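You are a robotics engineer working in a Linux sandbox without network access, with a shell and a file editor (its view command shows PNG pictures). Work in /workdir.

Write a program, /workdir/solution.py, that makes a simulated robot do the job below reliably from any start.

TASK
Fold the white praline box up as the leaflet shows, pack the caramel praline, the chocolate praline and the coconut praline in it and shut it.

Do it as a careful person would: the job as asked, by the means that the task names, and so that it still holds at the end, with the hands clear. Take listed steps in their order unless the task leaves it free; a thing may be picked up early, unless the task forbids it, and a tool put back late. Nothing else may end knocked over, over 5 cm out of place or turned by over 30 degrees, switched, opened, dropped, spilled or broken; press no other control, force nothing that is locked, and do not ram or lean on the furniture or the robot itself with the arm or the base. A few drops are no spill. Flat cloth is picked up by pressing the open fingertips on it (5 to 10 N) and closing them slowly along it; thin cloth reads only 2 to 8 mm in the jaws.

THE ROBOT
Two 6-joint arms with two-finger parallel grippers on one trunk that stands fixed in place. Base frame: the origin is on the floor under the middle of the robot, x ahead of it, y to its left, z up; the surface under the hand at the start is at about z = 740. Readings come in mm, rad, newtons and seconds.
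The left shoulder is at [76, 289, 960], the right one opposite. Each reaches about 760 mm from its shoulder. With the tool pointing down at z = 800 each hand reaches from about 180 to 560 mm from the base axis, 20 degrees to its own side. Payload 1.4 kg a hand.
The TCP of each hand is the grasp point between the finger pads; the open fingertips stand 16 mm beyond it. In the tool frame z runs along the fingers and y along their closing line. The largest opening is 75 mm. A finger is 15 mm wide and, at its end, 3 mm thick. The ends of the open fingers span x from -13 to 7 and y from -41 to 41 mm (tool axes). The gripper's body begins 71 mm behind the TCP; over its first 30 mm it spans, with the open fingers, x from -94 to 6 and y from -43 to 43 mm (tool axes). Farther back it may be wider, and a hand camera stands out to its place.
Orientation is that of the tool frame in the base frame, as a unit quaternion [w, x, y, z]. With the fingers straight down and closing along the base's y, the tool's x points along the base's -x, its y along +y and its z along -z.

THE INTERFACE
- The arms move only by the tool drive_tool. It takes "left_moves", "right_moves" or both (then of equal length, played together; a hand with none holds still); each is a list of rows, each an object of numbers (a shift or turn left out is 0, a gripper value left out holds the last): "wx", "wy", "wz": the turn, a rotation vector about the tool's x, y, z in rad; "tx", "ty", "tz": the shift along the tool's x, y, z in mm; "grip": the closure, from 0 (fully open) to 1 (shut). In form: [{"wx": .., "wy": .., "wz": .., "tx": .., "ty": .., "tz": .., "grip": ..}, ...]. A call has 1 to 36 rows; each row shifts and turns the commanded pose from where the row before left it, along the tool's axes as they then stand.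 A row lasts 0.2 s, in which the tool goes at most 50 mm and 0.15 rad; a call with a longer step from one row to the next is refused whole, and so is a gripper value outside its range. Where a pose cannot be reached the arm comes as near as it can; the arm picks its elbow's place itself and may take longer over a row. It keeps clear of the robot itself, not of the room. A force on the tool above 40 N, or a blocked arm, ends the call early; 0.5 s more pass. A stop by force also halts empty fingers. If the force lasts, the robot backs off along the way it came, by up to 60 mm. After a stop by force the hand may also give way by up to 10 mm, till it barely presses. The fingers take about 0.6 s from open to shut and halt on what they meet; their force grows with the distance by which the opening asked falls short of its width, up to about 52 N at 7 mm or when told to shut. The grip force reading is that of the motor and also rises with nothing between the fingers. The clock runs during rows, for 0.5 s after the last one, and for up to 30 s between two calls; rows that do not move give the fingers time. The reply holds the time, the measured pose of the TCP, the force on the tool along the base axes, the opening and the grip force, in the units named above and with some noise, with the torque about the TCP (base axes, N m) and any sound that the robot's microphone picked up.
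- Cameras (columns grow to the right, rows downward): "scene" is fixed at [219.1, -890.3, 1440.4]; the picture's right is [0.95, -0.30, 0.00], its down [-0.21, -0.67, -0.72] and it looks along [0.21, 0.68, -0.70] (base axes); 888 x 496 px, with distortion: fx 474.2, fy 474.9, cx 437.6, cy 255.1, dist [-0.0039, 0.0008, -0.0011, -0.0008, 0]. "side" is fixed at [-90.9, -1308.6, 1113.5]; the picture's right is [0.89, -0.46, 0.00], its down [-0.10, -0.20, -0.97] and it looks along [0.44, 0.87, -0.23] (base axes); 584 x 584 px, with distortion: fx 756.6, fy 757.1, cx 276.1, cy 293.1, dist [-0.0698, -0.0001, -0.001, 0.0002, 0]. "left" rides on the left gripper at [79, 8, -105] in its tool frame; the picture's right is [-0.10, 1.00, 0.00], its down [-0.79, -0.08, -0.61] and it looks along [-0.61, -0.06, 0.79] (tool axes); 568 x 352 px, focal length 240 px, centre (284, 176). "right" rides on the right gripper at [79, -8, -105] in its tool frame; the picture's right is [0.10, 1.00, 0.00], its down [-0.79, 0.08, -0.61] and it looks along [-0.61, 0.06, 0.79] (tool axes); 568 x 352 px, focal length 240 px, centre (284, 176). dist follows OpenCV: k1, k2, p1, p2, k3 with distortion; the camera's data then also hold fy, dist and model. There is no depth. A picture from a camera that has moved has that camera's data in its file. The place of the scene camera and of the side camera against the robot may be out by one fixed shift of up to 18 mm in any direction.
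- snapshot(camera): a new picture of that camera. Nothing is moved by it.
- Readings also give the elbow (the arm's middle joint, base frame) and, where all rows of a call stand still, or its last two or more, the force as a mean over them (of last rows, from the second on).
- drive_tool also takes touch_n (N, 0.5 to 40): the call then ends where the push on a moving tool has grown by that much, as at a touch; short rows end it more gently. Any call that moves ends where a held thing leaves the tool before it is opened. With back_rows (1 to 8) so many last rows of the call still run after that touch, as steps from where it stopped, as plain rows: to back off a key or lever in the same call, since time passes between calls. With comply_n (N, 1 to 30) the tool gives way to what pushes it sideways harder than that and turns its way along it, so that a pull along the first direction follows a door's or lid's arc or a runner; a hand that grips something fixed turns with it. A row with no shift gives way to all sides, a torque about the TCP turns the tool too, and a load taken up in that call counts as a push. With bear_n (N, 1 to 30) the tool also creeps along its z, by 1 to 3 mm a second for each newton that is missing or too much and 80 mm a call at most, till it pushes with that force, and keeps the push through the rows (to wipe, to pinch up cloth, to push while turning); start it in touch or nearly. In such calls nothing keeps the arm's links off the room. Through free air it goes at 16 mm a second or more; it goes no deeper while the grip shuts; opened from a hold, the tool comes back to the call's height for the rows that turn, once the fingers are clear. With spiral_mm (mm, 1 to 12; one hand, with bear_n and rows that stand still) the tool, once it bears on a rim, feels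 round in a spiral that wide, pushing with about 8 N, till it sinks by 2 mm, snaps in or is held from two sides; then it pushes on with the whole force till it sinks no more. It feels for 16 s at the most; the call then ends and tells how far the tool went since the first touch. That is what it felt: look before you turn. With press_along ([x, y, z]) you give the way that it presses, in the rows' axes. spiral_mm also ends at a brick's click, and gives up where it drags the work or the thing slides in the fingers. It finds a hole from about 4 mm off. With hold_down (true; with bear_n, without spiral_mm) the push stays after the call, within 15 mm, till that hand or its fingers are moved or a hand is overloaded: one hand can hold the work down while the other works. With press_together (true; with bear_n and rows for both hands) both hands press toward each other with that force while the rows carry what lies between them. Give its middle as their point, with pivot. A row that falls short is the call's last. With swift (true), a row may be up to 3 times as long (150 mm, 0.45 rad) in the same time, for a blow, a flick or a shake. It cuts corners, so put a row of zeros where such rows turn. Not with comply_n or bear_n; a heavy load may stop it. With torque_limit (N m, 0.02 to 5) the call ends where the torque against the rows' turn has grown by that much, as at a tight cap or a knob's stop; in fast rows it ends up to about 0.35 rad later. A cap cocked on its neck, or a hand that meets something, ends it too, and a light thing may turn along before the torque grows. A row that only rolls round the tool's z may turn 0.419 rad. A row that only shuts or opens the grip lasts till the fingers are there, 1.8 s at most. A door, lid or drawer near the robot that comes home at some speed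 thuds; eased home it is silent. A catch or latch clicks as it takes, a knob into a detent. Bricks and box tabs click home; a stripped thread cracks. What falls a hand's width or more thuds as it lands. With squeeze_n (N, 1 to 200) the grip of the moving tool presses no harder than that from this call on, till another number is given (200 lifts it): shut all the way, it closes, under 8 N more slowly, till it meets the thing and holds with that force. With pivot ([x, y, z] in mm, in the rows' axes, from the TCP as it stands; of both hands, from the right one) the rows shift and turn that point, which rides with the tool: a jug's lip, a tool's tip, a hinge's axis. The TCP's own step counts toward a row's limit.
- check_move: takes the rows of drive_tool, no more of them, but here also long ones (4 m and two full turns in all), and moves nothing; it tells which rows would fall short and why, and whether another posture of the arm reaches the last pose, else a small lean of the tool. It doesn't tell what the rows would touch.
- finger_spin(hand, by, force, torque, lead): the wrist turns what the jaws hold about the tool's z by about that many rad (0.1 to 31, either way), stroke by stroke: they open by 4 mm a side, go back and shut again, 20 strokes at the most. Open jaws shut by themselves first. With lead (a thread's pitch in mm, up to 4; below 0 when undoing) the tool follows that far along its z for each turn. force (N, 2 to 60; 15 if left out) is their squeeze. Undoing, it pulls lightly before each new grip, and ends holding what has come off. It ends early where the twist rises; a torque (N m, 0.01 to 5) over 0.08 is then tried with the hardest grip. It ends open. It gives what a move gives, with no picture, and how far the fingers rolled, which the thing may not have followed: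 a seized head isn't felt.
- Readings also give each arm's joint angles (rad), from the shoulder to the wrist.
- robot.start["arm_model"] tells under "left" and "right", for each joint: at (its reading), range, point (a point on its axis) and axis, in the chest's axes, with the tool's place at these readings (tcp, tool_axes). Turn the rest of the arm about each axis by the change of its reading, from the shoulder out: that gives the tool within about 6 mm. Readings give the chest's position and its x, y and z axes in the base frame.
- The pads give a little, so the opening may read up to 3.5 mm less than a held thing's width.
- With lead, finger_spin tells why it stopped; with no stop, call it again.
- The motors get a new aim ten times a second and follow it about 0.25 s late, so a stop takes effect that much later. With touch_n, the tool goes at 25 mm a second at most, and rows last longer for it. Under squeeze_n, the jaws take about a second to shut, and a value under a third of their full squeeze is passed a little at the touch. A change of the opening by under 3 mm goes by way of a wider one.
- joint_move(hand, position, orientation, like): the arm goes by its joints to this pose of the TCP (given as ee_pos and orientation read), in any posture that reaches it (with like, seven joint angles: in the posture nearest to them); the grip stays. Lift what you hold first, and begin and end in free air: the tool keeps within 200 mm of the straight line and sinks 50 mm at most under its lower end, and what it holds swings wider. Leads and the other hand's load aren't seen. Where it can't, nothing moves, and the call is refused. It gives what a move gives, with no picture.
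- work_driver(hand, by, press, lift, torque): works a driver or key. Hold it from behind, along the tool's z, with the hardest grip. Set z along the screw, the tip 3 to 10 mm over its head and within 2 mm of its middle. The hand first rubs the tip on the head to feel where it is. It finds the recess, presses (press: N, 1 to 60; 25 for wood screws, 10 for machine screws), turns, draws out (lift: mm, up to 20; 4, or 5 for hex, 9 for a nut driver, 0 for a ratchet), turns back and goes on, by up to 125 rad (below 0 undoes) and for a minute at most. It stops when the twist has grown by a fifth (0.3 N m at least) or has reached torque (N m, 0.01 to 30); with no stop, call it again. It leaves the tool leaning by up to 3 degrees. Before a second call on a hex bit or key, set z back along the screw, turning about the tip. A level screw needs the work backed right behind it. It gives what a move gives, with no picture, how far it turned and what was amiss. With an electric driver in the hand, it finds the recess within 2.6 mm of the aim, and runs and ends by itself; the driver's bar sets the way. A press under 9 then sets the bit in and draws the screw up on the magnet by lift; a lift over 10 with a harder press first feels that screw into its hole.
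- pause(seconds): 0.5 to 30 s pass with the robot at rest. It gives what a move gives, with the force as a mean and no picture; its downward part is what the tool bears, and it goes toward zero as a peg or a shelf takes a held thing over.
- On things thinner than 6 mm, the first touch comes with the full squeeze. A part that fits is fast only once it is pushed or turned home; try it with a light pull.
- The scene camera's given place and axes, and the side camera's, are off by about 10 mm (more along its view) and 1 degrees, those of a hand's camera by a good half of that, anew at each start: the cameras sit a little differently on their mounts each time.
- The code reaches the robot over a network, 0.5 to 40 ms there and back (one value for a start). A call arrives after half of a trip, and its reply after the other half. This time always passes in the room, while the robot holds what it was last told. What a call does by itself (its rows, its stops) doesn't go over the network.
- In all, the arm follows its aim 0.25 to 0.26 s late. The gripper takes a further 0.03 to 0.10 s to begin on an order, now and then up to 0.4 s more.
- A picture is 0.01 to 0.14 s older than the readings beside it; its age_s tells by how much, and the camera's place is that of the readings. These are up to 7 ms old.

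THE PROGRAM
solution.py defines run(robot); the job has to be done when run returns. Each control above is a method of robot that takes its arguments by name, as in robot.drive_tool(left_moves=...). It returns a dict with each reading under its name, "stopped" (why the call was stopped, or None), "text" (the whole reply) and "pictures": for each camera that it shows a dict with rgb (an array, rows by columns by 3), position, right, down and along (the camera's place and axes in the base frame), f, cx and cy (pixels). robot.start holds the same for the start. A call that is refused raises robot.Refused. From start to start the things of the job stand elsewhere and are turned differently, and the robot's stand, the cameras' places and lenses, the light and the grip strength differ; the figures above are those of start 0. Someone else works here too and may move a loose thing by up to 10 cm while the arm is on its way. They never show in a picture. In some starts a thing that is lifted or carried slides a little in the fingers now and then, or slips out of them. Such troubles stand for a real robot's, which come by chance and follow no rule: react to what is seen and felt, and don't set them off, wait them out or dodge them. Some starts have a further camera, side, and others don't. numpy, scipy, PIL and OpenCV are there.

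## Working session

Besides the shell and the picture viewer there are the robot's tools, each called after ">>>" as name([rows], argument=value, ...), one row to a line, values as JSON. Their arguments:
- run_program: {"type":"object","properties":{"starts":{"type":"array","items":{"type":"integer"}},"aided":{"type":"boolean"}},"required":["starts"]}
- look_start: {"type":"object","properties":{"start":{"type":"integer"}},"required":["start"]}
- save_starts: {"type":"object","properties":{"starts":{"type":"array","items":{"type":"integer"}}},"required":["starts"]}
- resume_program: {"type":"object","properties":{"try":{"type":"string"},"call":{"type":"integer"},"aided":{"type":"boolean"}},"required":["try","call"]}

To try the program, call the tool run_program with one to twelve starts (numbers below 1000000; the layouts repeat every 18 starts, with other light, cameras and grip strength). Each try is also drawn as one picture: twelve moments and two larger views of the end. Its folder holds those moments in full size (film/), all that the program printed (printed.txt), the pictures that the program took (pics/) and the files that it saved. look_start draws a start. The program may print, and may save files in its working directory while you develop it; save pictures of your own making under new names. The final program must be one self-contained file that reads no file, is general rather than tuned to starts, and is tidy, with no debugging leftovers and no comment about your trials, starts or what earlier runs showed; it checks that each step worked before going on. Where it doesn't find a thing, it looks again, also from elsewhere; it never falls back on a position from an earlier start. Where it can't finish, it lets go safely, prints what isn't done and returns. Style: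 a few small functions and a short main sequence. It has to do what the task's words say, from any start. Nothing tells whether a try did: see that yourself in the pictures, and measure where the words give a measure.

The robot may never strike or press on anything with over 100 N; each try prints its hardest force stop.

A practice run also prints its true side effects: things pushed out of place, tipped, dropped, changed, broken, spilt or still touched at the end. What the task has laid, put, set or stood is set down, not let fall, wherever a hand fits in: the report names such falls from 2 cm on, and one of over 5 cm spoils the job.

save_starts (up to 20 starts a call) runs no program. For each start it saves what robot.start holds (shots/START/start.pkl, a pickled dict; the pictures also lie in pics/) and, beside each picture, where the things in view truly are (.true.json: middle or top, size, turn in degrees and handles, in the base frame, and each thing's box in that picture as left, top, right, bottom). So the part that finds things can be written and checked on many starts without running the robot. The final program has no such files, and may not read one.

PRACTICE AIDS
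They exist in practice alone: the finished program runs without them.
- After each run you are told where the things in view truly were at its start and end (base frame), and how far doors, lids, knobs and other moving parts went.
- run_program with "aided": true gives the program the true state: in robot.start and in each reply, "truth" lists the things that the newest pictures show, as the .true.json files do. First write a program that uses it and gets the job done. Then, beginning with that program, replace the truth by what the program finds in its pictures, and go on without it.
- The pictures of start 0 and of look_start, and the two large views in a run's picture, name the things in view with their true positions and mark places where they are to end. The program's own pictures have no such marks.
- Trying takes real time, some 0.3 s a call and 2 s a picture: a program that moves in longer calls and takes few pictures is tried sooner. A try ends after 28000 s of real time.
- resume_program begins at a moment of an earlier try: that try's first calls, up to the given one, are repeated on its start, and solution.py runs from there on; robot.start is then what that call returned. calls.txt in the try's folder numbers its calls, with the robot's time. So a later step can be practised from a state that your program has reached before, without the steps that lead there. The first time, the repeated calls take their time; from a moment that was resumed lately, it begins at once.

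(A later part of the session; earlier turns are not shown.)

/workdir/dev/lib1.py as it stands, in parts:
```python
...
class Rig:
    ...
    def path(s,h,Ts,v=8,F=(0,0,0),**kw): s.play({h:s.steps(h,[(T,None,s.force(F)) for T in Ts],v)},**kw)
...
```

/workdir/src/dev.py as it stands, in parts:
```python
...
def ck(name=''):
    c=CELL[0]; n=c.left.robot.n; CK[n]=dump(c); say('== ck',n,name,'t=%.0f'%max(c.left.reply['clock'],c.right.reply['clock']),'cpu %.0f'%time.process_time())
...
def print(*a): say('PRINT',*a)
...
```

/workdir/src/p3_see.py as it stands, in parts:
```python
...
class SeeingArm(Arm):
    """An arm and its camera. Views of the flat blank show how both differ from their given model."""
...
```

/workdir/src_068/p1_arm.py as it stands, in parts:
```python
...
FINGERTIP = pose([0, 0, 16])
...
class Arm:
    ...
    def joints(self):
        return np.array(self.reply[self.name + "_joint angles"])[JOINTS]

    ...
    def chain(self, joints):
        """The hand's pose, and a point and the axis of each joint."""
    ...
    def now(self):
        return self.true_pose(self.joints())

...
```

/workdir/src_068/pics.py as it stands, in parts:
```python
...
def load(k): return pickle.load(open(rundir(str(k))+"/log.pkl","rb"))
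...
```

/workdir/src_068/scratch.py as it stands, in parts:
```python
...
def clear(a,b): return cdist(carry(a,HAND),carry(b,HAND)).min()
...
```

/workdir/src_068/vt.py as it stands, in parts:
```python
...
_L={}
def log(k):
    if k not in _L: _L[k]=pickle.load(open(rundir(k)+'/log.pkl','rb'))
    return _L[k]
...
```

```bash
cd /workdir/src; cat mk.py o.py seg.sh fakes.sh ed.py pr.py; cat vt.py; ls /workdir /workdir/*/ | head -80
```

```text
#!/usr/bin/env python3
import sys,pickle,base64,os,glob
os.chdir('/workdir/src')
def rundir(k):
    ds=sorted(glob.glob('/workdir/runs/*'),key=lambda d:(int(os.path.basename(d).split('_')[0]),d))
    return [d for d in ds if d.endswith(k)][0] if '_' in k else ds[int(k)] if int(k)<0 else [d for d in ds if int(os.path.basename(d).split('_')[0])==int(k)][0]
def source(): return ''.join(open(f).read() for f in('p1_arm.py','p2_box.py',os.environ.get('V',open('vis.txt').read().strip()),'p4_task.py','dev.py','main.py'))
if __name__=='__main__':
    src=source()+'\nFIRST,LAST=%s,%s\n'%(os.environ.get('A',0),os.environ.get('B',99))
    if len(sys.argv)>2: src+='\nSTATE=%r\n'%base64.b64encode(pickle.load(open(rundir(sys.argv[1])+'/ck.pkl','rb'))[int(sys.argv[2])])
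    open('../solution.py','w').write(src)
#!/usr/bin/env python3
# o.py [n runs] [from ck name]
import sys,glob,re,os
ds=sorted(glob.glob('/workdir/runs/*'),key=lambda d:(int(os.path.basename(d).split('_')[0]),d))[-int(sys.argv[1]) if len(sys.argv)>1 else -4:]
for d in ds:
    L=open(d+'/out.txt').read().split('\n'); out=[]
    if len(sys.argv)>2:
        i=[k for k,l in enumerate(L) if l.startswith('== ck') and sys.argv[2] in l]; L=L[i[0]:] if i else L
    for l in L:
        if ' LOOK ' in l:
            l=re.sub(r' at [-0-9,]+| \ds$| sh(0\.[89].|1\.00)| LOOK','',l)
            l=re.sub(r'(-?\d+)\((-?\d+)\)',lambda m:m[1] if abs(int(m[1])-int(m[2]))<4 else m[0],l); out.append(l.replace(' ',':',1))
        elif l.startswith('== ck'): out.append('['+re.sub(r'== ck | cpu \d+| done','',l)+']')
        elif l.startswith('CAL'): out+=[] if 'True' in l else [l[:16]]
        elif l.startswith('FREE'): out.append('>'+l.split('-> ')[1])
        elif l.startswith('BEND'): out.append('B'+l.split()[2])
        elif re.search('PRAL|PRINT|EXC',l): out.append('<'+re.sub(r"PRINT Trying again: |; the commanded.*|\(the readings.*|<run_path>.|'run:\d+', 'main:\d+', |stopped in | \((left|right) hand\)",'',l)+'>')
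    print(os.path.basename(d),*out)
os.system('date')
#!/bin/bash
# seg.sh run from to
awk -v a=$2 -v b=$3 '$1+0>=a && $1+0<=b' /workdir/runs/*$1/out.txt | sed -E '/transfer/!s/ (coc|cho|car)[-0-9,]+t[0-9]+//g; s/^([0-9]+) [a-z_]+\//\1 /' | grep -v -E 'travel [lr] g[0-9]* \| *$|^[0-9]+ (pause|snaps) [0-9.]* \| *$'
#!/bin/bash
cd /workdir/src
export OMP_NUM_THREADS=1
(python3 fake.py; python3 fake.py 330 483 -75 78 170 700 0 741 232) > /tmp/f1 2>&1 &
(python3 fake.py 280 493 -252 64 -5 670 -15 605 60; python3 fake.py 150 288 -202 106 60 525 30 480 120) > /tmp/f2 2>&1; wait; cat /tmp/f1 /tmp/f2 | cut -c1-460
def sub(f,a,b,n=1):
    s=open('/workdir/src/'+f).read(); assert s.count(a)>=1,(f,a); assert n!=1 or s.count(a)==1,(f,a,s.count(a)); open('/workdir/src/'+f,'w').write(s.replace(a,b))
def cut(f,a,b,new):
    s=open('/workdir/src/'+f).read(); i=s.index(a); j=s.index(b,i+1); open('/workdir/src/'+f,'w').write(s[:i]+new+s[j:])
from vt import *
import vt,glob,os
rows=[]
for pat in sys.argv[1:]:
  for d in sorted(glob.glob('/workdir/runs/'+pat+'*')):
    k=os.path.basename(d); vt._L.clear(); L=log(k); CK=pickle.load(open(d+'/ck.pkl','rb')); S=pickle.loads(CK[min(CK)])
    a=SeeingArm.__new__(SeeingArm); a.__dict__.update(S['arms']['right']); lk=None
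    for i,e in enumerate(L[:-3]):
        if e.get('fit'): lk=e
        if e['tag']=='prise/shut':
            n=lk['names'][-1]; H=Box(lk['fit']).hinge(n); o=[]
            if lk['true'][n]>float(os.environ.get('M',4)): continue
            for f in L[i-1:i+1]:
                a.reply=f['r']; P=inv(H)@a.now(); g=a.opening(); tips=sorted(carry(P,[[0,g/2,0],[0,-g/2,0]]).tolist()); F=H[:3,:3].T@f['r']['right_force']; M=H[:3,:3].T@f['r']['right_moment']
                o+=['| x%5.1f z%4.1f roll%5.1f g%4.1f Fx%3.0f Fz%3.0f My%5.2f'%(tips[0][0],tips[0][2],np.degrees(np.arcsin(P[0,2])),g,F[0],F[2],M[1])]
            print(k[:3]+k[9:],'%3d'%e['n'],n[:1]+n.split()[1][0],'%d'%round(lk['true'][n]),'ln%3.0f'%np.degrees(np.arcsin(P[2,0])),*o,'/%2.0f'%e['r']['right_gripper_force'],'->',round(L[i+1]['true'][n]))
import pickle,numpy as np,cv2,time,sys
G={}; exec(''.join(open('/workdir/src/'+f).read() for f in('p1_arm.py','p2_box.py','p3_see.py')),G); globals().update(G)
np.set_printoptions(precision=1,suppress=True,linewidth=170)
def flat(x=400,y=-170,h=90): return Box(dict.fromkeys(CREASES,0.),x=x,y=y,heading=h)
def campose(p): return pose(p['position'],rotation(rotvec(np.array([p['right'],p['down'],p['along']]).T)))
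def draw(v,box,txt='',s=1):
    im=cv2.resize(np.clip(v.image[...,::-1]*200,0,255).astype(np.uint8),None,fx=s,fy=s,interpolation=cv2.INTER_CUBIC if s>1 else cv2.INTER_AREA); A=hanging_from(PANELS)
    e=v.expected(box,A); f=set(v.match(box,A,2)[0].index)
    for i,p in zip(e.index,e.pixels): cv2.circle(im,tuple(int(k) for k in(p+.5)*s),1,(0,200,0) if i in f else (255,0,255),-1)
    cv2.putText(im,txt,(4,im.shape[0]-6),0,.45,(0,255,255),1); return im
def mont(ims,cols):
    while len(ims)%cols: ims.append(ims[0]*0)
    cv2.imwrite('/workdir/view/a.png',np.vstack([np.hstack(ims[k:k+cols]) for k in range(0,len(ims),cols)]))
def load63(s):
    st,out=pickle.load(open(f'/workdir/runs/063_start{s}/log.pkl','rb'))
    class R: start=st
    A={h:SeeingArm(R,h) for h in('left','right')}
    V={h:[View(o['p'],o['q'],A[h].true_pose(o['q'])@A[h].mount) for o in out if o['h']==h] for h in A}
    T={t['name']:t for o in out for t in o['truth']}
    return A,V,T
from mk import rundir
_L={}
def log(k):
    if k not in _L: _L[k]=pickle.load(open(rundir(k)+'/log.pkl','rb'))
    return _L[k]
def looks(k): return [e for e in log(k) if 'prior' in e]
def view(e): return View(next(iter(e['r']['pictures'].values())),None,e['camera'])
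def at(k,n): return next(e for e in log(k) if e['n']==n)
def truebox(e): return Box(e['fit'] or e['prior'],**{n:a for n,a in e['true'].items() if n in CREASES})
def calviews(k,h,first=0,count=None):
    L=log(k)
    class R: start=L[0]['r']
    a=SeeingArm(R,h); V=[]; q0=a.joints(); prev=q0; box=None; seen=None
    for i,e in enumerate(L[1:],1):
        if e.get('fit'): seen=e['fit']
        if e['name']=='joint_move' and e.get('h')==h: q=np.array(e['r'][h+'_joint angles'])[JOINTS]; slack=PLAY*np.tanh((q-prev)/0.03)
        if h+'_joint angles' in e['r']: prev=np.array(e['r'][h+'_joint angles'])[JOINTS]
        if e['name']=='snapshot' and 'camera' not in e and h in e['r']['pictures']:
            V.append(View(e['r']['pictures'][h],prev-slack,a.true_pose(prev-slack)@a.mount)); box=box or seen
    return a,V[first:first+(count or (7 if h=='left' else 10))],box and Box(box)
if __name__=='__main__':
    ims=[]
    for a in sys.argv[3:]:
        k,n,*m=a.split(':'); e=at(k,int(n)); v=view(e); s=float(sys.argv[2]); m=m[0] if m else 'f'
        b=truebox(e) if m=='t' else Box(e.get('fit') or e['prior']) if m=='f' else flat(5000)
        ims.append(draw(v,b,a,s)[:int(352*s*float(__import__('os').environ.get('H',1)))])
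    mont(ims,int(sys.argv[1]))
/workdir:
dev
pics
runs
shots
solution.py
src
src_068
src_aided
start0
view

/workdir/dev/:
cal.pkl
cal1.py
cal2.py
cal3.py
cal4.py
cal5.py
calx.pkl
e.py
e0.py
e1.py
e_side.py
fake.py
last.sh
lib0.py
lib1.py
mk.py
mont.py
pics.py
reach.py
util.py
vis0.py

/workdir/pics/:

/workdir/runs/:
002_start1
003_start13
004_start13
005_start13
006_start13
007_start13
008_start13
009_start13
010_start13
011_start13
012_start13
012_start16
013_start13
014_start13
015_start13
016_start13
017_start13
018_start13
019_start13
020_start13
021_start13
022_start13
023_start13
024_start13
025_start13
026_start13
027_start13
028_start13
029_start13
030_start13
031_start13
032_start13
033_start13
034_start13
035_start13
036_start13
037_start13
038_start13
039_start13
040_start13
041_start13
042_start13
```

```bash
cd /workdir/src; ./seg.sh 072_start3 315 520 | cut -c1-150
```

```text
315 travel r e 4,-1,-3 F 2,-3,1 g44 |  right hand out of reach, approached as far as the arm can: row 29 (row 29: joint 4 at its end (1 is at the shou
317 approach r e 1,4,-1 F 0,0,3 g36 | 386,-160
318 hold_down r e 1,2,5 F -3,4,21 g36 | 387,-158
319 travel l g36 | NS79
320 travel l e -5,4,1 F 3,5,-3 g75 | 
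322 LOOK FW2(0) IW15(16) at 15,3,0 sh0.90 5s
324 approach l e 0,0,-3 F 1,-1,3 g0 | 
325 raise_fro l e 1,1,-2 F 2,3,1 g0 | 
326 raise_fro l e -1,2,1 F 7,5,0 g0 | NF94 FF94 FW91 WT9 IW29
327 pause 3 | NF95 FF95
328 raise_fro l e -1,0,0 F -2,0,-4 g0 | NF87 FF88 FW49 WT1 IW18
330 travel l e 1,-1,-2 F 2,1,0 g75 | 
332 LOOK FW31(49) IW135(18) at 17,0,-1 sh0.82 5s
333 travel l g75 | 388,-158
335 LOOK FW49(49) IW20(18) at 13,1,0 sh0.83 2s
337 approach l e 3,3,-2 F 1,1,2 g26 | 
338 roll_over l e -1,3,0 F 6,6,2 g26 | 
339 follow l e -3,0,1 F 4,4,0 g19 | FW72 WT2
340 follow l e -2,0,0 F 8,5,0 g19 | FS79 NF98 FF98 FW92 WT4 IW21
341 follow l e -6,1,-1 F 7,3,11 g19 | NS77 FS73 NF144 FF130 FW99 WT14 IW33
342 follow l e -9,1,3 F 3,1,14 g19 | NS74 FS71 NF148 FF138 FW101 WT24 IW35
343 follow l e -15,1,8 F 7,5,16 g19 | NS68 FS68 NF150 FF150 FW105 WT32 IW33
344 pause 2 | NS66 FS66 NF149 FF149 FW106 IW30
345 follow l e -9,0,3 F -1,-4,-1 g23 | NS64 FS64 NF130 FF130 FW103 WT21 IW23
346 follow l e -4,2,6 F 2,2,3 g55 | NS65 FS65 NF133 FF133 WT25 IW26
347 follow l e -10,1,17 F 4,4,9 g51 | NF145 FF144 FW106 WT31 IW35
348 follow l e -12,2,25 F 7,6,9 g38 | NS63 FS63 NF157 FF157 FW109 WT43 IW36
349 follow l e -15,3,24 F 10,9,7 g34 | NS60 FS60 NF164 FF164 FW111 WT60 IW38
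350 follow l e -13,1,29 F -8,-4,8 g23 | NS59 FS59 NF169 FF169 FW110 WT75 IW36
351 follow l e -11,2,32 F -4,-3,9 g10 | NS60 FS60 NF171 FF171 FW107 WT117 IW8
352 shut l e -11,1,32 F -5,-2,10 g10/30 | 
353 pinch_hom l e -2,4,2 F 5,2,13 g10/29 | WT118
354 pinch_hom l e -1,3,2 F 6,4,15 g10/29 | NS61 FS61 WT120 IW5
355 pinch_hom l e 0,3,3 F 7,4,15 g10/26 | WT121 IW4
356 pinch_hom l e -1,3,3 F 2,0,20 g10/34 | WT124 IW0
357 pinch_hom l e 1,3,1 F -2,-3,22 g10/30 | WT117 IW9
358 pinch_hom l e 2,4,-2 F -4,-4,22 g10/32 | IW8
359 pinch_hom l e -1,6,1 F 4,3,24 g9/28 | NS62 FS62 FW108 WT138 IW-15
360 pinch_hom l e 2,2,5 F -10,-10,5 g9/29 | FW105 WT134 IW-8
361 pinch_hom l e 1,3,4 F -6,-4,1 g40 | NF162 FF162 FW94 WT105 IW4
362 withdraw l e 0,1,-2 F 1,1,-2 g40 | NS64 FS64 NF103 FF103 FW64 WT78 IW3
364 travel l e 2,0,4 F -1,-2,0 g75 | 
366 LOOK FW44(64) IW56(3) at 21,-17,-1 sh0.64 6s
368 approach l e 1,2,-3 F 2,0,3 g54 | 
369 roll_over l e -2,-1,0 F 6,5,1 g55 | NS67 FS67 NF122 FF122 FW91 WT65 IW0
370 follow l e -5,-1,18 F 6,2,12 g51 | NS74 FS74 NF138 FF137 FW99 WT64 IW4
371 follow l e -5,-1,33 F 13,6,13 g36 | NS75 FS75 NF140 FF139 FW100 WT65
372 follow l e -10,-1,42 F 11,6,14 g33 | FS76 FF140 FW99 WT66
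373 follow l e -18,-5,44 F -5,-3,14 g22 | NS76 NF141 FF141 WT67 IW5
374 follow l e -26,-8,43 F -5,-2,12 g8 | NS78 FS78 NF143 FF143 FW98 WT73 IW1
375 shut l e -22,-7,42 F -4,-2,12 g0/44 | FF144 FW97 WT74
376 pinch_hom l e -2,-2,2 F 7,3,16 g0/44 | NF144 FW98
377 pinch_hom l e -2,-3,4 F 10,6,15 g0/44 | NS79 FS79
378 pinch_hom l e -1,-3,4 F 12,6,15 g0/45 | FW97
379 let_go l e 6,-1,8 F 4,2,4 g14 | NF143 FF143 WT75
380 withdraw l e 7,-1,-5 F -3,-4,0 g14 | NF103 FF103 FW72 WT76
381 travel l g14 | FW64
382 travel l e 2,0,5 F -1,-1,2 g74 | 
384 LOOK FW56(64) IW32(1) at 12,-6,0 sh0.56 7s
387 LOOK FW61(64) IW30(1) at 15,0,0 sh0.67 5s
388 travel l g74 | 388,-156
389 approach l e 3,2,-1 F 1,0,4 g55 | 
390 roll_over l e 0,0,0 F 7,5,0 g55 | NF110 FF110 FW90 WT68
391 follow l e -2,1,22 F 10,4,13 g51 | NS80 NF115 FF116 FW94 WT61 IW11
392 follow l e -2,0,36 F 12,8,15 g37 | 388,-158 FS80 NF118 FF118 NB88 WT63 IW13
393 follow l e -6,1,43 F 7,4,14 g33 | NS81 FS81 NF119 FF119 NB87 WT64
394 follow l e -14,-3,45 F -5,-4,15 g22 | NB88 WT65
395 follow l e -25,-5,45 F -4,-3,13 g8 | FS82 NF120 FW93 WT68 IW10
396 shut l e -22,-4,44 F -3,-1,12 g0/45 | NS82 NF121 FF120 WT70 IW8
397 pinch_hom l e -2,0,2 F 9,4,15 g0/44 | FF121
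398 pinch_hom l e -2,-1,4 F 6,4,16 g0/44 | NF122
399 pinch_hom l e -1,-1,4 F 8,4,16 g0/45 | WT71
400 let_go l e 6,0,9 F -3,-6,4 g14 | FS83 WT72 IW7
401 withdraw l e 6,0,-5 F -6,-6,0 g15 | FS80 NF103 FF103 FW72 WT75 IW3
402 travel l g15 | FW64
403 travel l e 2,1,4 F -1,-3,2 g75 | 388,-156
405 LOOK FW57(64) IW28(3) at 16,-6,-1 sh0.67 7s
408 LOOK FW61(64) IW48(3) at 14,-1,0 sh0.72 5s
411 LOOK FW55(64) IW34(3) at 21,-7,-1 sh0.68 2s
413 approach l e 1,1,-2 F 2,-2,3 g55 | 
414 roll_over l e -1,0,0 F 6,4,2 g55 | NF106 FF110 FW90 WT70 IW2
415 follow l e -1,1,19 F 10,5,13 g51 | FS81 NF109 FF113 FW92 WT63 IW15
416 follow l e -1,1,33 F 12,7,13 g38 | NS83 FS83 FF114 WT59 IW26
417 follow l e -7,1,41 F 8,5,13 g33 | NS84 FS84 NF110 WT62 IW24
418 follow l e -15,-3,44 F -5,-3,13 g22 | WT66 IW20
419 follow l e -17,-3,44 F -5,-3,13 g8 | WT72 IW10
420 shut l e -14,-3,43 F -3,-2,14 g0/45 | NS85 NF111 WT73
421 pinch_hom l e -2,1,2 F 6,3,10 g0/45 | IW9
422 pinch_hom l e -2,0,4 F 8,5,16 g0/45 | NF112 IW10
423 pinch_hom l e -2,1,4 F 10,7,16 g0/45 | FS85
424 pinch_hom l e -2,1,4 F 5,3,19 g0/44 | IW11
425 pinch_hom l e -1,0,2 F -3,-4,22 g0/45 | 
426 pinch_hom l e -1,1,-1 F -3,-3,21 g0/45 | WT74
427 pinch_hom l e -1,2,3 F 8,5,24 g0/44 | NS86 FS86 FF115
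428 pinch_hom l e -1,-1,5 F -4,-4,5 g0/44 | FF114 FW91 WT75
429 pinch_hom l e 11,4,9 F -7,-8,4 g40 | NF113 IW10
430 withdraw l e 2,-3,-1 F -4,-4,-2 g40 | FS80 NF103 FF103 FW64 WT76 IW8
432 travel l e 2,1,4 F 0,1,-1 g75 | 
434 LOOK FW60(64) IW48(8) at 11,-1,-1 sh0.76 7s
437 LOOK FW62(64) IW56(8) at 14,1,0 sh0.72 3s
439 approach l e 1,2,-6 F 1,0,3 g55 | NS85
440 roll_over l e -2,2,0 F 2,-1,2 g55 | FF114 FW91 WT69 IW6
441 follow l e 0,1,14 F 8,4,10 g51 | NS86 FS85 FF116 IW20
442 follow l e 1,1,25 F 11,5,10 g39 | FS90 NF101 WT58 IW46
443 follow l e -2,0,31 F 10,7,11 g36 | FS92 NF99 FF113 WT54 IW57
444 follow l e -1,-2,36 F -4,-4,10 g27 | NF98 FF110 WT46 IW71
445 follow l e 2,0,36 F -2,-4,11 g13 | NS87 FS87 NF90 FF90 FW90 WT30 IW125
446 shut l e 2,1,36 F -2,-3,11 g12/29 | WT36 IW124
447 pinch_hom l e 0,1,2 F -3,-4,11 g12/28 | WT39 IW123
448 pinch_hom l e 0,2,2 F 6,5,15 g12/28 | WT44
449 pinch_hom l e 0,3,2 F 6,5,14 g12/28 | WT50 IW122
450 pinch_hom l e 0,3,1 F 7,5,19 g12/28 | FS88 WT55 IW121
451 pinch_hom l e 2,1,-1 F -3,-4,21 g12/28 | NS88 IW118
452 pinch_hom l e 3,2,-3 F -3,-3,21 g12/33 | WT52 IW114
453 pinch_hom l e 0,3,-1 F 8,4,23 g12/31 | NB89 WT74 IW106
454 pinch_hom l e 0,1,2 F -6,-5,4 g12/30 | WT67 IW110
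455 pinch_hom l e 0,1,0 F 1,1,-1 g40 | FF89 FW85 WT63 IW69
456 withdraw l e 0,0,-3 F -7,-7,-2 g40 | FW84 WT62 IW67
458 travel l e 3,1,2 F -2,-2,1 g75 | WT61
459 pause 0.5 | IW66
460 LOOK FW97(84) IW32(66) at 14,0,-1 sh0.60 7s
461 travel l g75 | FW83 WT60
463 LOOK FW84(83) IW49(66) at 14,0,0 sh0.78 6s
464 travel l g75 | FW82 WT59 IW65
465 pause 0.5 | WT58
466 LOOK FW82(82) IW34(65) at 17,-2,0 sh0.65 5s
467 travel l g75 | NF89 IW64
469 LOOK FW81(82) IW28(64) at 16,-3,0 sh0.74 2s
470 travel l g75 | FW81
471 approach l e 2,2,-2 F -1,0,2 g54 | WT57
472 roll_over l e -2,-3,2 F 7,4,0 g55 | FS85 NF90 FF94 FW90 WT56
473 follow l e 3,3,-5 F 4,4,2 g50 | NF91 FF89 FW87 IW72
474 follow l e 4,3,-5 F 9,7,2 g37 | FS87 NF90 FW88 WT65 IW85
475 follow l e 4,1,-3 F 2,1,0 g34 | 389,-156 FS88 NF91 FF91 FW90 WT73 IW87
476 follow l e 4,1,1 F 2,2,2 g25 | NF90 FF90 NB87 FW89 WT72 IW97 stopped in row 3 (left hand): the held thing left the tool; the commanded pose is now
477 follow l e 7,1,0 F -6,-5,0 g23 | 389,-153 h89 NB86 WT75 IW95
478 follow l e 13,16,2 F -9,-4,1 g10 | 382,-139 h96 NB76 FW90 WT71 IW109
479 shut l e 14,17,1 F -3,1,0 g10/28 | NB75
480 pinch_hom l e 3,17,0 F -8,-2,14 g9/36 | 383,-135 h98 NB72 WT72 IW108
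481 pinch_hom l e 4,18,-1 F 8,8,14 g9/35 | NS89 FS89 NB71 WT77 IW104
482 pinch_hom l e 4,18,-1 F 8,8,15 g10/34 | 384,-136 h97 NB72 WT80 IW101 heard: click, click
483 pinch_hom l e 3,18,1 F -3,0,3 g10/28 | 383,-135 h98 NB71
484 pinch_hom l e 1,8,-1 F -3,-3,-2 g40 | IW99
485 withdraw l e -2,4,-1 F -4,-3,-3 g40 | 
486 release r e 9,-20,39 F 2,4,0 g36 | 381,-135 h97 NB72
487 withdraw r e -4,-16,46 F 0,-2,-3 g36 | 
490 travel r e 3,2,0 F -2,4,-2 g75 | 
492 LOOK FW88(90) at 17,-2,-1 sh0.90 2s
494 approach r e -2,3,-1 F -3,3,2 g36 | 
495 hold_down r e -7,6,-6 F 2,0,32 g36 | WT91 IW90
496 pause 3 | NS90 FS90 WT93 IW88
497 release r e -4,1,1 F 2,-2,5 g36 | 
498 withdraw r e 1,-4,-2 F 0,0,-2 g36 | WT91
500 travel r e 3,3,0 F -2,0,-2 g75 | 
502 LOOK FW97(90) at 16,0,0 sh0.77 1s
503 travel REFUSED it found no way there; nothing moved
504 travel r e -3,3,-3 F 8,-8,3 g75 |  right hand out of reach, approached as far as the arm can: row 15 (row 15: joint 4 at its end (1 is at the shou
506 approach r e 2,3,-2 F -2,6,3 g16 | 
507 take_flap r e -3,0,-3 F 1,-1,3 g16 | 
508 take_flap r e -4,0,-5 F -1,3,9 g2 | FS89
509 shut r e -4,1,-4 F 0,0,8 g2/58 | 
510 shift_box r e -3,1,0 F 3,-6,-1 g2/58 | 383,-128 h91 FS90
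511 shift_box r e -3,1,-1 F 1,-3,0 g44 | 
512 withdraw r e -3,-1,-2 F -1,2,-3 g44 | 
514 travel r e 3,0,2 F 2,-3,0 g75 | 
516 LOOK FS90(90) at 15,-1,0 sh0.55 1s
519 LOOK FG0(0) at 16,-1,0 sh0.99 1s
```

```bash
cd /workdir/src; ./seg.sh 072_start4 287 335 | cut -c1-150; echo; ./seg.sh 072_start0 325 365 | cut -c1-150; grep -h "PRINT" ../runs/072_start[04]/out.txt | cut -c1-100 | uniq -c
```

```text
288 approach r e -2,0,-2 F 0,-3,2 g36 | 
289 hold_down r e 0,3,2 F -4,1,23 g36 | 
291 travel l e -6,3,1 F 1,2,0 g74 | 
293 LOOK FW2(-0) IW10(14?) at 2,-3,-1 sh0.87 2s
295 approach l e 0,3,-2 F 1,-2,3 g0 | 
296 raise_fro l e -1,0,0 F 1,-2,0 g0 | 
297 raise_fro l e 0,1,-2 F 8,7,0 g0 | FS79 NF99 FF101 FW92 WT9 IW29
298 pause 3 | NF100 FF102
299 raise_fro l e -1,-1,1 F 1,4,-3 g0 | NF87 FF86 FW50 WT1 IW18
301 travel l e 0,-1,0 F 0,1,0 g75 | 
303 LOOK FW50(50) IW19(18) at 0,-5,-1 sh0.85 5s
304 travel l g75 | 407,-131
305 approach l e 4,3,-3 F 1,2,2 g26 | 
306 roll_over l e -2,2,0 F 1,2,1 g26 | 
307 follow l e -3,1,0 F 5,5,1 g19 | FW73 WT2
308 follow l e -2,1,-1 F 6,4,2 g19 | NF98 FF99 FW92 WT5 IW20
309 follow l e -7,1,-1 F 5,1,8 g19 | NS75 FS71 NF146 FF134 FW100 WT13 IW33
310 follow l e -10,2,1 F 5,4,14 g19 | NS72 FS70 NF147 FF139 FW102 WT34 IW36
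311 follow l e -12,2,8 F 8,6,17 g19 | NS70 FS71 NF144 FF141 FW103 WT36 IW34
312 pause 2 | FS70 FF144 FW104 WT37 IW33
313 follow l e -7,1,4 F -3,-8,-1 g23 | NS68 FS69 NF134 FF134 FW102 WT26 IW24
314 follow l e -5,0,9 F 2,1,4 g55 | NF131 FF132 FW101 WT31 IW29
315 follow l e -8,0,20 F 6,5,11 g51 | NS69 NF140 FF138 FW102 WT33 IW35
316 follow l e -13,-1,30 F 8,5,11 g37 | NS70 FS70 NF147 FF146 FW104 WT34 IW37
317 follow l e -19,-2,35 F 5,6,10 g34 | WT35
318 follow l e -26,-3,39 F -4,0,10 g22 | FF147 FW103
319 follow l e -26,-4,40 F -7,-3,12 g8 | NF144 FF144 WT37 IW34
320 shut l e -23,-3,40 F -3,0,11 g0/41 | NF143 FF143 WT38 IW32
321 pinch_hom l e -4,-1,2 F 9,7,15 g0/42 | NF144 FF144
322 pinch_hom l e -3,-1,1 F 1,1,16 g0/41 | 
323 pinch_hom l e -4,-2,2 F 7,5,14 g0/41 | 
324 let_go l e 5,-1,7 F 0,-3,4 g14 | NF139 FF139 FW102 WT36 IW30
325 withdraw l e 11,0,-7 F 2,3,-1 g14 | NS69 FS69 NF97 FF97 FW89 WT23 IW20
326 travel l g14 | NF87 FF87 FW60 WT20 IW18
327 travel l e 0,-1,1 F -2,-4,1 g75 | 
329 LOOK FW57(60) IW2(18) at -1,-6,-2 sh0.51 5s
330 travel l g75 | 408,-131
332 LOOK FW57(60) IW39(18) at -1,-5,-1 sh0.59 6s
335 LOOK FW55(60) IW0(18) at 2,-8,-1 sh0.63 2s

326 travel l e -7,6,1 F 3,4,-1 g75 | 
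328 LOOK FW0(0) IW26(26?) at 3,4,1 sh0.81 5s
330 approach l e -1,5,-2 F 0,0,4 g0 | 
331 raise_fro l e 1,-3,0 F 6,5,3 g0 | 
332 raise_fro l e -6,-1,5 F 10,4,2 g0 | FS74 NF89 FF88 FW87 WT8 IW42
333 pause 3 | FF89
334 raise_fro l e -1,1,0 F 0,1,-4 g0 | NF87 FF77 FW47 WT1 IW28
336 travel l e -1,1,1 F 0,2,0 g75 | IW27
338 LOOK FW43(47) IW135(27) at 2,1,0 sh0.82 2s
341 LOOK FW40(47) IW135(27) at 1,1,0 sh0.82 2s
343 approach l e 0,4,-1 F -2,-1,2 g26 | 
344 roll_over l e 3,0,-2 F 5,6,3 g26 | 
345 follow l e -5,-2,4 F 6,3,0 g19 | FF83 FW72 WT2 IW28
346 follow l e -5,-1,1 F 11,7,3 g19 | NF94 FF92 FW91 WT4 IW31
347 follow l e -7,0,-1 F 6,0,10 g19 | NS78 NF127 FF111 FW96 WT14 IW49
348 follow l e -6,-1,5 F 5,2,17 g19 | FS73 NF134 FF115 FW97 WT17 IW55
349 follow l e -7,0,12 F 8,3,19 g19 | NS77 FS74 NF133 FF116 WT18
350 pause 2 | NS76 NF129 FF117 WT19
351 follow l e -8,-3,9 F -2,-2,2 g23 | FS73 NF126 WT14 IW44
352 follow l e -7,-3,13 F 2,1,5 g56 | NS75 FS72 NF122 FF112 FW96 WT15 IW48
353 follow l e -7,-4,26 F 13,7,13 g51 | NF129 FF117 FW97 WT16 IW55
354 follow l e -11,-6,36 F 13,7,11 g37 | NS74 FS73 NF131 FF120 FW98 WT17 IW57
355 follow l e -17,-8,41 F 8,5,10 g33 | FS74 NF126 FF121 WT18 IW58
356 follow l e -25,-9,44 F -1,2,9 g22 | NF124 FF122 FW97 IW60
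357 follow l e -32,-10,46 F -8,0,12 g8 | NF121 FF121 FW96 IW61
358 shut l e -28,-11,45 F -5,1,11 g0/1 | 
359 pinch_hom l e -2,-4,0 F 7,2,14 g0/0 | NS75 FS75 NF122 FF122 FW97
360 pinch_hom l e -3,-5,0 F 10,5,12 g0/1 | IW62
361 let_go l e 2,-7,10 F -9,-5,4 g14 | NF114 FF112 FW95 WT16 IW56
362 withdraw l e 6,-6,4 F 7,4,1 g14 | FS74 NF88 FF88 FW85 WT10 IW42
363 travel l g14 | NF87 FF78 FW56 WT7 IW34
364 travel l e 7,2,1 F -3,-5,2 g75 | 
      1 PRINT RESCUE False 0,-2,0
      1 PRINT Trying again: the left hand cannot reach [ 355. -153.  796.]
      1 PRINT RESCUE False 1,-1,0
      1 PRINT Trying again: the left hand cannot reach [ 355. -145.  792.]
      1 PRINT RESCUE False 2,-3,0
      1 PRINT Trying again: the left hand cannot reach [ 355. -145.  792.]
      1 PRINT RESCUE False 1,-1,0
      1 PRINT Trying again: the left hand cannot reach [ 355. -143.  792.]
      1 PRINT RESCUE False 2,-3,0
      1 PRINT Trying again: the left hand cannot reach [ 356. -141.  793.]
      1 PRINT RESCUE False 2,-1,0
      1 PRINT Trying again: the left hand cannot reach [ 356. -143.  792.]
      1 PRINT Trying again: the left hand cannot reach [362. -59. 791.]
      1 PRINT RESCUE False 1,-5,0
      1 PRINT Trying again: the left hand cannot reach [364. -62. 793.]
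      1 PRINT RESCUE False 1,-3,0
      1 PRINT Trying again: the left hand cannot reach [364. -58. 794.]
      1 PRINT RESCUE False 1,-2,0
      2 PRINT RESCUE False 1,-1,0
      1 PRINT RESCUE False -11,7,0
```

```bash
cd /workdir/src; export OMP_NUM_THREADS=1; H=0.75 python3 vt.py 2 1 072_start3:332:f 072_start3:332:t 072_start0:338:t 072_start3:387:t 072_start3:463:t 072_start3:516:f
```

```text
(no output)
```

View /workdir/view/a.png

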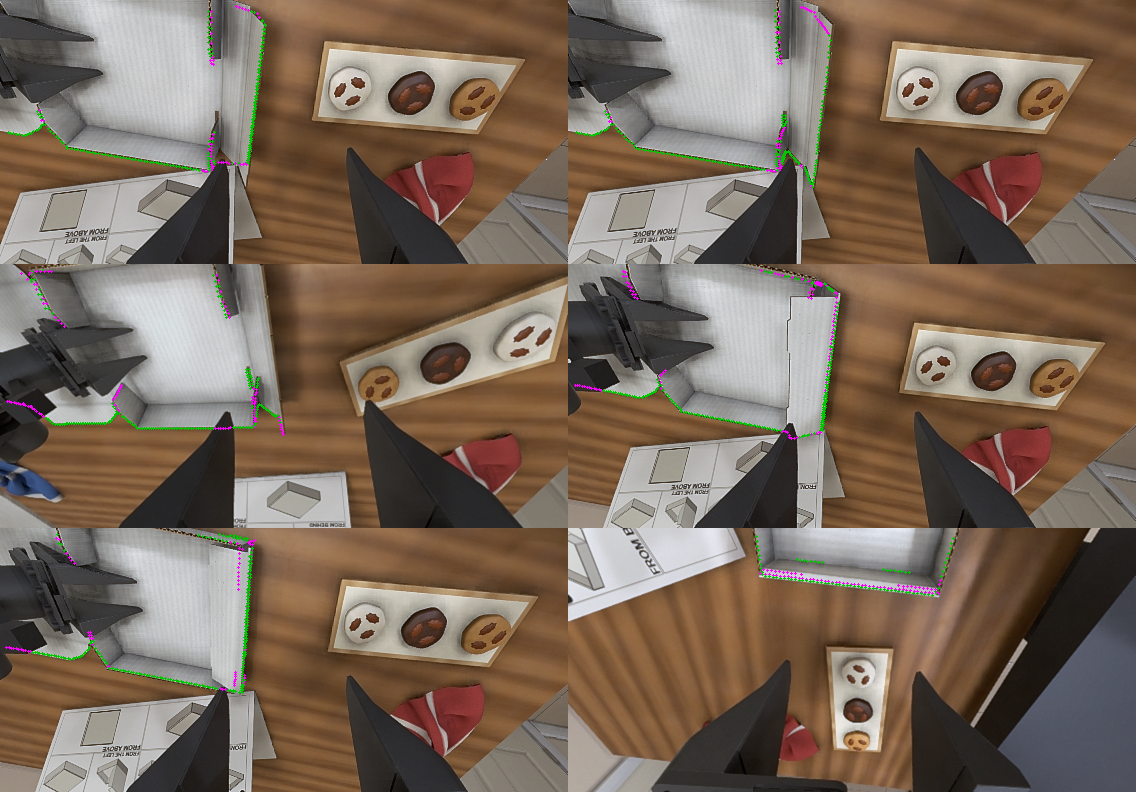

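```bash
cd /workdir/src; grep -h "stopped in" ../runs/07*/out.txt ../runs/06[4-9]*/out.txt | cut -c1-330 | sed -E 's/ (coc|cho|car)[-0-9,]+t[0-9]+//g' | head -8; grep -c "stopped in" ../runs/07*/out.txt ../runs/06[4-9]*/out.txt | grep -v ':0'; cat > t1.py <<'E'
from vt import *
import glob,os,vt
for d in sorted(glob.glob('/workdir/runs/07*')+glob.glob('/workdir/runs/06[6-9]*')):
    if 'stopped in' not in open(d+'/out.txt').read(): continue
    k=os.path.basename(d); vt._L.clear(); L=log(k); CK=pickle.load(open(d+'/ck.pkl','rb')); S=pickle.loads(CK[max(CK)])
    g=np.median([[e['fit'][q]-e['true'][q] for q in 'xy'] for e in L if e.get('fit')],0)
    for i,e in enumerate(L):
        if e['r'].get('stopped') and 'h' in e:
            h=e['h']; a=SeeingArm.__new__(SeeingArm); a.__dict__.update(S['arms'][h]); a.reply=e['r']; fk=a.chain(a.joints())[0]
            o=[]
            for f in L[i:i+7]:
                if f['name']=='joint_move' and f['h']==h: break
                if f.get('h')==h: a2=a.reply; a.reply=f['r']; o.append((a.chain(a.joints())[0][:3,3]-f['cmd'][:3,3]).round()); a.reply=a2
            print(k,e['n'],e['tag'],e['r']['stopped'][-22:],'true-read',(a.now()[:3,3]-fk[:3,3]-[*g,0]).round(),'ee-fk',(e['r'][h+'_ee_pos']-(fk@inv(FINGERTIP))[:3,3]).round(),'after',*o[1:2],*o[-1:])
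E
python3 t1.py
```

```text
205 prise/prise r e -3,19,0 F -1,1,2 g59 |  stopped in row 3 (right hand): the force on the tool passed its limit at 40 N (the readings are from after the stop); the commanded pose is now the measured one
PRINT Trying again: the right arm: stopped in row 3 (right hand): the force on the tool passed its limit at 40 N (the readings are from after the stop); the commanded pose is now the measured one
227 recoverin/let_go r e 2,3,3 F -1,3,4 g62 | 377,-196 stopped in row 1 (right hand): the force on the tool passed its limit at 48 N (the readings are from after the stop); the commanded pose is now the measured one
237 recoverin/let_go r e 4,1,3 F 0,1,3 g62 | 376,-196 stopped in row 1 (right hand): the force on the tool passed its limit at 44 N (the readings are from after the stop); the commanded pose is now the measured one
257 recoverin/let_go r e 3,2,3 F 1,-2,2 g62 | 374,-196 stopped in row 1 (right hand): the force on the tool passed its limit at 47 N (the readings are from after the stop); the commanded pose is now the measured one
274 prise/prise r e -3,19,1 F -1,0,2 g59 |  stopped in row 3 (right hand): the force on the tool passed its limit at 40 N (the readings are from after the stop); the commanded pose is now the measured one
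PRINT Trying again: the right arm: stopped in row 3 (right hand): the force on the tool passed its limit at 40 N (the readings are from after the stop); the commanded pose is now the measured one
304 prise/prise r e -2,22,0 F -1,0,2 g58 |  stopped in row 3 (right hand): the force on the tool passed its limit at 40 N (the readings are from after the stop); the commanded pose is now the measured one
../runs/070_start3/out.txt:10
../runs/070_start6/out.txt:1
../runs/072_start0/out.txt:1
../runs/072_start3/out.txt:3
../runs/066_start0/out.txt:1
../runs/066_start4/out.txt:2
../runs/067_start2/out.txt:2
../runs/068_start0/out.txt:2
../runs/069_start0/out.txt:8
../runs/069_start3/out.txt:2
../runs/069_start4/out.txt:4
../runs/069_start6/out.txt:6
066_start0 39 fold_flap/prise s now the measured one true-read [ 2.  1. -1.] ee-fk [ 0. -0. -0.] after [ 6.  4. -6.] [ 6.  4. -6.]
066_start4 169 fold_flap/press_ove s now the measured one true-read [ 2. -4.  3.] ee-fk [ 0. -0.  0.] after [-3. -1. -2.] [-17.  -0. -23.]
067_start2 233 fold_flap/press_ove s now the measured one true-read [ 4. -2.  6.] ee-fk [ 0. -0. -0.] after [-1. -0.  0.] [-11.  -1. -12.]
068_start0 209 fold_ears/twist_ear s now the measured one true-read [-1. -0.  1.] ee-fk [ 0. -0.  0.] after [ 1. -1. -2.] [-0.  3.  1.]
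068_start0 226 fold_ears/twist_ear s now the measured one true-read [-0. -0.  0.] ee-fk [ 0. -0.  0.] after [ 1. -1. -2.] [ 1. -1.  3.]
069_start0 129 fold_flap/prise s now the measured one true-read [ 4.  0. -2.] ee-fk [ 0. -0. -1.] after [-2.  2.  1.] [ -0.   2. -10.]
069_start0 265 fold_flap/prise s now the measured one true-read [ 2. -1.  2.] ee-fk [-0. -1. -0.] after [ 0. -1. -0.] [ -6.  -1. -17.]
069_start0 276 fold_flap/prise s now the measured one true-read [ 3. -1.  1.] ee-fk [-0.  0. -0.] after [-0. -0. -0.] [ -4.   1. -16.]
069_start0 344 fold_flap/prise s now the measured one true-read [ 0. -1.  1.] ee-fk [-0. -0. -1.] after [2. 0. 1.] [ -6.  -1. -12.]
069_start3 215 prise/shut s now the measured one true-read [ 2. -2. -1.] ee-fk [ 0. -0.  0.] after [-1. -2. -1.] [ -2.  -4. -10.]
069_start4 104 fold_flap/prise s now the measured one true-read [ 3. -4. -0.] ee-fk [ 0. -0. -0.] after [ 3. -0.  0.] [ -8.  -1. -17.]
069_start4 280 fold_flap/prise s now the measured one true-read [ 3. -4. -0.] ee-fk [0. 0. 0.] after [4. 0. 1.] [ -7.  -0. -15.]
069_start6 336 fold_flap/prise s now the measured one true-read [1. 0. 2.] ee-fk [-0.  0. -0.] after [ 0. -0. -0.] [ -5.   0. -16.]
069_start6 479 fold_flap/prise s now the measured one true-read [3. 1. 7.] ee-fk [0. 0. 0.] after [2. 2. 1.] [ -7.  -1. -11.]
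069_start6 490 fold_flap/prise s now the measured one true-read [3. 1. 7.] ee-fk [-0. -1. -0.] after [2. 0. 1.] [ -8.  -2. -13.]
070_start3 205 prise/prise s now the measured one true-read [5. 4. 5.] ee-fk [ 0. -0.  0.] after [6. 1. 2.] [-3. -1. -4.]
070_start3 227 recoverin/let_go s now the measured one true-read [6. 4. 1.] ee-fk [-0. -1. -0.] after [-4.  2.  3.]
070_start3 237 recoverin/let_go s now the measured one true-read [6. 4. 2.] ee-fk [-0. -0.  0.] after [-1.  4.  3.]
070_start3 257 recoverin/let_go s now the measured one true-read [6. 4. 2.] ee-fk [-0. -1. -0.] after [-2.  3.  3.]
070_start3 274 prise/prise s now the measured one true-read [5. 5. 5.] ee-fk [-0. -0. -0.] after [4. 1. 1.] [-3. -2. -3.]
070_start3 304 prise/prise s now the measured one true-read [5. 5. 5.] ee-fk [ 0. -1. -0.] after [6. 0. 2.] [-3. -2. -3.]
070_start3 314 recoverin/let_go s now the measured one true-read [6. 4. 1.] ee-fk [-0. -0. -0.] after [-2.  2.  3.]
070_start6 40 prise/prise s now the measured one true-read [6. 3. 1.] ee-fk [0. 0. 1.] after [ 1.  2. -4.] [ 1.  2. -4.]
072_start0 199 fold_ears/twist_ear s now the measured one true-read [1. 0. 1.] ee-fk [-0. -0. -0.] after [ 0.  1. -1.] [ 1. -1.  4.]
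072_start3 39 prise/prise s now the measured one true-read [1. 2. 8.] ee-fk [ 0. -1.  0.] after [ 1. -0.  1.] [ -7.  -4. -10.]
072_start3 476 roll_over/follow s now the measured one true-read [-2.  3.  2.] ee-fk [-0. -1. -0.] after [ 1. -5. -2.] [-10. -14.  46.]
```

```bash
cd /workdir/src; export OMP_NUM_THREADS=1; M=13 python3 pr.py 072; ./seg.sh 072_start3 36 42 | cut -c1-200
```

```text
0720  38 ns 0 ln  0 | x  2.2 z 0.3 roll -3.4 g48.9 Fx  1 Fz 20 My-0.15 | x  2.6 z 0.3 roll -3.4 g47.9 Fx  0 Fz 21 My-0.19 /12 -> 40
0720 101 fs 0 ln 11 | x  0.4 z-0.5 roll -3.7 g48.4 Fx -3 Fz 23 My-0.48 | x  3.1 z-1.7 roll -3.7 g43.9 Fx  2 Fz 22 My 0.12 /13 -> 0
0720 112 fs 0 ln 11 | x -3.4 z-1.6 roll -4.1 g48.9 Fx  2 Fz 21 My-0.21 | x  0.8 z-1.8 roll -3.9 g44.3 Fx  2 Fz 22 My 0.30 /14 -> 0
0720 123 fs 0 ln 11 | x -0.0 z-1.0 roll -3.9 g48.3 Fx -1 Fz 22 My-0.30 | x  2.8 z-1.5 roll -3.8 g44.2 Fx  3 Fz 20 My 0.21 /14 -> 3
0720 134 fs 4 ln  9 | x -1.4 z-1.6 roll -3.8 g48.6 Fx -2 Fz 23 My-0.29 | x  0.2 z-2.1 roll -3.9 g46.2 Fx -1 Fz 23 My-0.09 /13 -> 51
0720 266 iw 0 ln  1 | x  3.9 z 0.3 roll -2.1 g44.5 Fx -0 Fz 23 My-0.65 | x 33.7 z-1.5 roll -1.1 g 0.3 Fx  4 Fz 22 My-0.15 /32 -> 0
0720 277 iw 0 ln  1 | x -1.3 z-0.6 roll -3.6 g46.4 Fx  0 Fz 22 My-0.26 | x  1.7 z-0.9 roll -3.7 g43.3 Fx  3 Fz 22 My 0.03 /13 -> 0
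0720 288 iw 0 ln  0 | x -2.3 z-1.1 roll -3.6 g46.9 Fx  0 Fz 21 My-0.14 | x -1.2 z-1.2 roll -3.6 g46.0 Fx  2 Fz 22 My-0.13 /15 -> 30
0720 299 iw 13 ln  1 | x -2.1 z-0.5 roll -3.9 g45.8 Fx  4 Fz 20 My 0.02 | x -2.1 z-0.5 roll -3.9 g45.8 Fx  3 Fz 22 My-0.06 /13 -> 52
0720 545 fw 0 ln  0 | x -3.4 z-2.4 roll -4.8 g40.0 Fx -1 Fz 22 My-0.42 | x -1.3 z-2.3 roll -4.6 g37.7 Fx  4 Fz 23 My 0.07 /14 -> 0
0720 556 fw 0 ln  0 | x -2.7 z-2.2 roll -4.5 g40.8 Fx -1 Fz 23 My-0.26 | x -0.6 z-2.0 roll -4.5 g38.1 Fx  1 Fz 22 My-0.04 /15 -> 0
0720 567 fw 0 ln  0 | x -4.1 z-2.3 roll -4.6 g40.4 Fx -3 Fz 21 My-0.30 | x -1.8 z-1.9 roll -4.7 g38.4 Fx  7 Fz 22 My 0.00 /15 -> 16
0720 616 nw 0 ln -1 | x -1.7 z 0.6 roll -4.6 g40.1 Fx  1 Fz 19 My 0.26 | x -1.7 z 0.5 roll -4.7 g40.0 Fx  3 Fz 19 My 0.25 /14 -> 15
0723  38 fs 0 ln -0 | x -1.0 z 1.3 roll -4.0 g47.5 Fx -1 Fz 25 My-0.85 | x  2.9 z 1.7 roll -3.9 g43.6 Fx  2 Fz 25 My-0.29 /13 -> 0
0723  49 fs 0 ln -0 | x -2.2 z 1.5 roll -3.7 g48.5 Fx -1 Fz 24 My-0.59 | x  0.9 z 1.3 roll -3.9 g44.6 Fx -0 Fz 25 My-0.33 /13 -> 46
0723 143 ns 0 ln -0 | x -0.7 z 3.5 roll -3.9 g49.8 Fx  2 Fz 25 My 0.31 | x  0.5 z 3.1 roll -3.7 g49.6 Fx  1 Fz 24 My 0.22 /13 -> 46
0723 284 iw 0 ln  1 | x -0.8 z 1.4 roll -3.4 g46.1 Fx  3 Fz 23 My-0.27 | x  0.1 z 1.7 roll -3.3 g45.1 Fx  3 Fz 23 My-0.10 /12 -> 3
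0723 295 iw 4 ln  1 | x -2.1 z 1.7 roll -3.3 g46.5 Fx  1 Fz 24 My-0.17 | x -2.0 z 1.7 roll -3.3 g46.4 Fx  1 Fz 24 My-0.23 /11 -> 36
0723 523 fw 0 ln  1 | x -3.4 z 0.5 roll -4.3 g40.5 Fx  2 Fz 24 My-0.59 | x  0.4 z 0.3 roll -4.4 g36.2 Fx  5 Fz 24 My-0.11 /11 -> 0
0723 534 fw 0 ln 11 | x -3.6 z 1.4 roll -4.6 g40.5 Fx -1 Fz 23 My-0.52 | x  1.3 z 1.3 roll -4.1 g35.8 Fx  1 Fz 23 My-0.25 /10 -> 0
0723 545 fw 0 ln  1 | x -2.1 z 0.9 roll -4.5 g39.7 Fx -0 Fz 23 My-0.57 | x -0.3 z 0.3 roll -4.5 g37.0 Fx  1 Fz 23 My-0.34 /10 -> 0
0724  38 ns 0 ln -9 | x  0.8 z 1.2 roll -4.1 g48.4 Fx  1 Fz 22 My-0.26 | x  2.5 z 1.4 roll -4.0 g45.9 Fx  3 Fz 22 My 0.08 /12 -> 42
0724 101 fs 0 ln 11 | x -1.8 z-0.9 roll -3.8 g49.5 Fx -4 Fz 23 My-0.33 | x -1.4 z-1.9 roll -4.0 g47.9 Fx -2 Fz 23 My-0.29 /11 -> 10
0724 112 fs 10 ln 11 | x -2.4 z-0.9 roll -4.1 g48.0 Fx -1 Fz 21 My-0.24 | x -2.9 z-1.5 roll -4.2 g47.5 Fx  0 Fz 22 My-0.19 /13 -> 56
0724 264 iw 0 ln -0 | x -0.1 z-0.9 roll -3.4 g46.1 Fx  1 Fz 22 My 0.31 | x  0.3 z-0.2 roll -3.4 g46.0 Fx  1 Fz 23 My 0.07 /16 -> 32
0724 505 fw 0 ln  0 | x -2.7 z-3.0 roll -4.9 g40.3 Fx  2 Fz 22 My-0.27 | x -0.4 z-2.9 roll -4.7 g38.1 Fx  1 Fz 23 My 0.08 /13 -> 47
0724 575 nw 0 ln -0 | x -3.2 z 1.5 roll -4.3 g42.4 Fx  2 Fz 19 My 0.33 | x -3.1 z 1.4 roll -4.3 g42.3 Fx  2 Fz 19 My 0.25 /13 -> 7
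0724 586 nw 7 ln -0 | x -3.8 z 1.2 roll -4.4 g41.8 Fx  1 Fz 19 My 0.27 | x -3.4 z 1.0 roll -4.4 g41.7 Fx  1 Fz 20 My 0.23 /12 -> 53
0724 690 tf 0 ln  1 | x -1.0 z-0.3 roll -3.5 g40.4 Fx  4 Fz 21 My-0.09 | x -0.7 z-0.3 roll -3.5 g39.8 Fx  2 Fz 22 My-0.12 /14 -> 15
0726  38 ns 0 ln  0 | x  1.2 z 1.1 roll -3.2 g48.7 Fx  2 Fz 22 My-0.13 | x  3.8 z 1.0 roll -3.3 g46.7 Fx  3 Fz 23 My 0.08 /13 -> 46
36 approach r e 1,3,-1 F 0,0,3 g64 | 
37 prise r e -1,1,1 F 0,1,25 g48 | 290,-202
38 shut r e -1,-1,1 F 0,-2,25 g44/13 | 291,-202
39 prise r e 6,-11,-6 F 0,0,0 g42/0 | 291,-201 stopped in row 7 (right hand): the force on the tool passed its limit at 40 N (the readings are from after the stop); the commanded pose is now the measu
40 let_go r e 0,-1,1 F 0,0,1 g55 | 290,-201
41 withdraw r e -2,3,-3 F 0,0,-3 g55 | 290,-202
```

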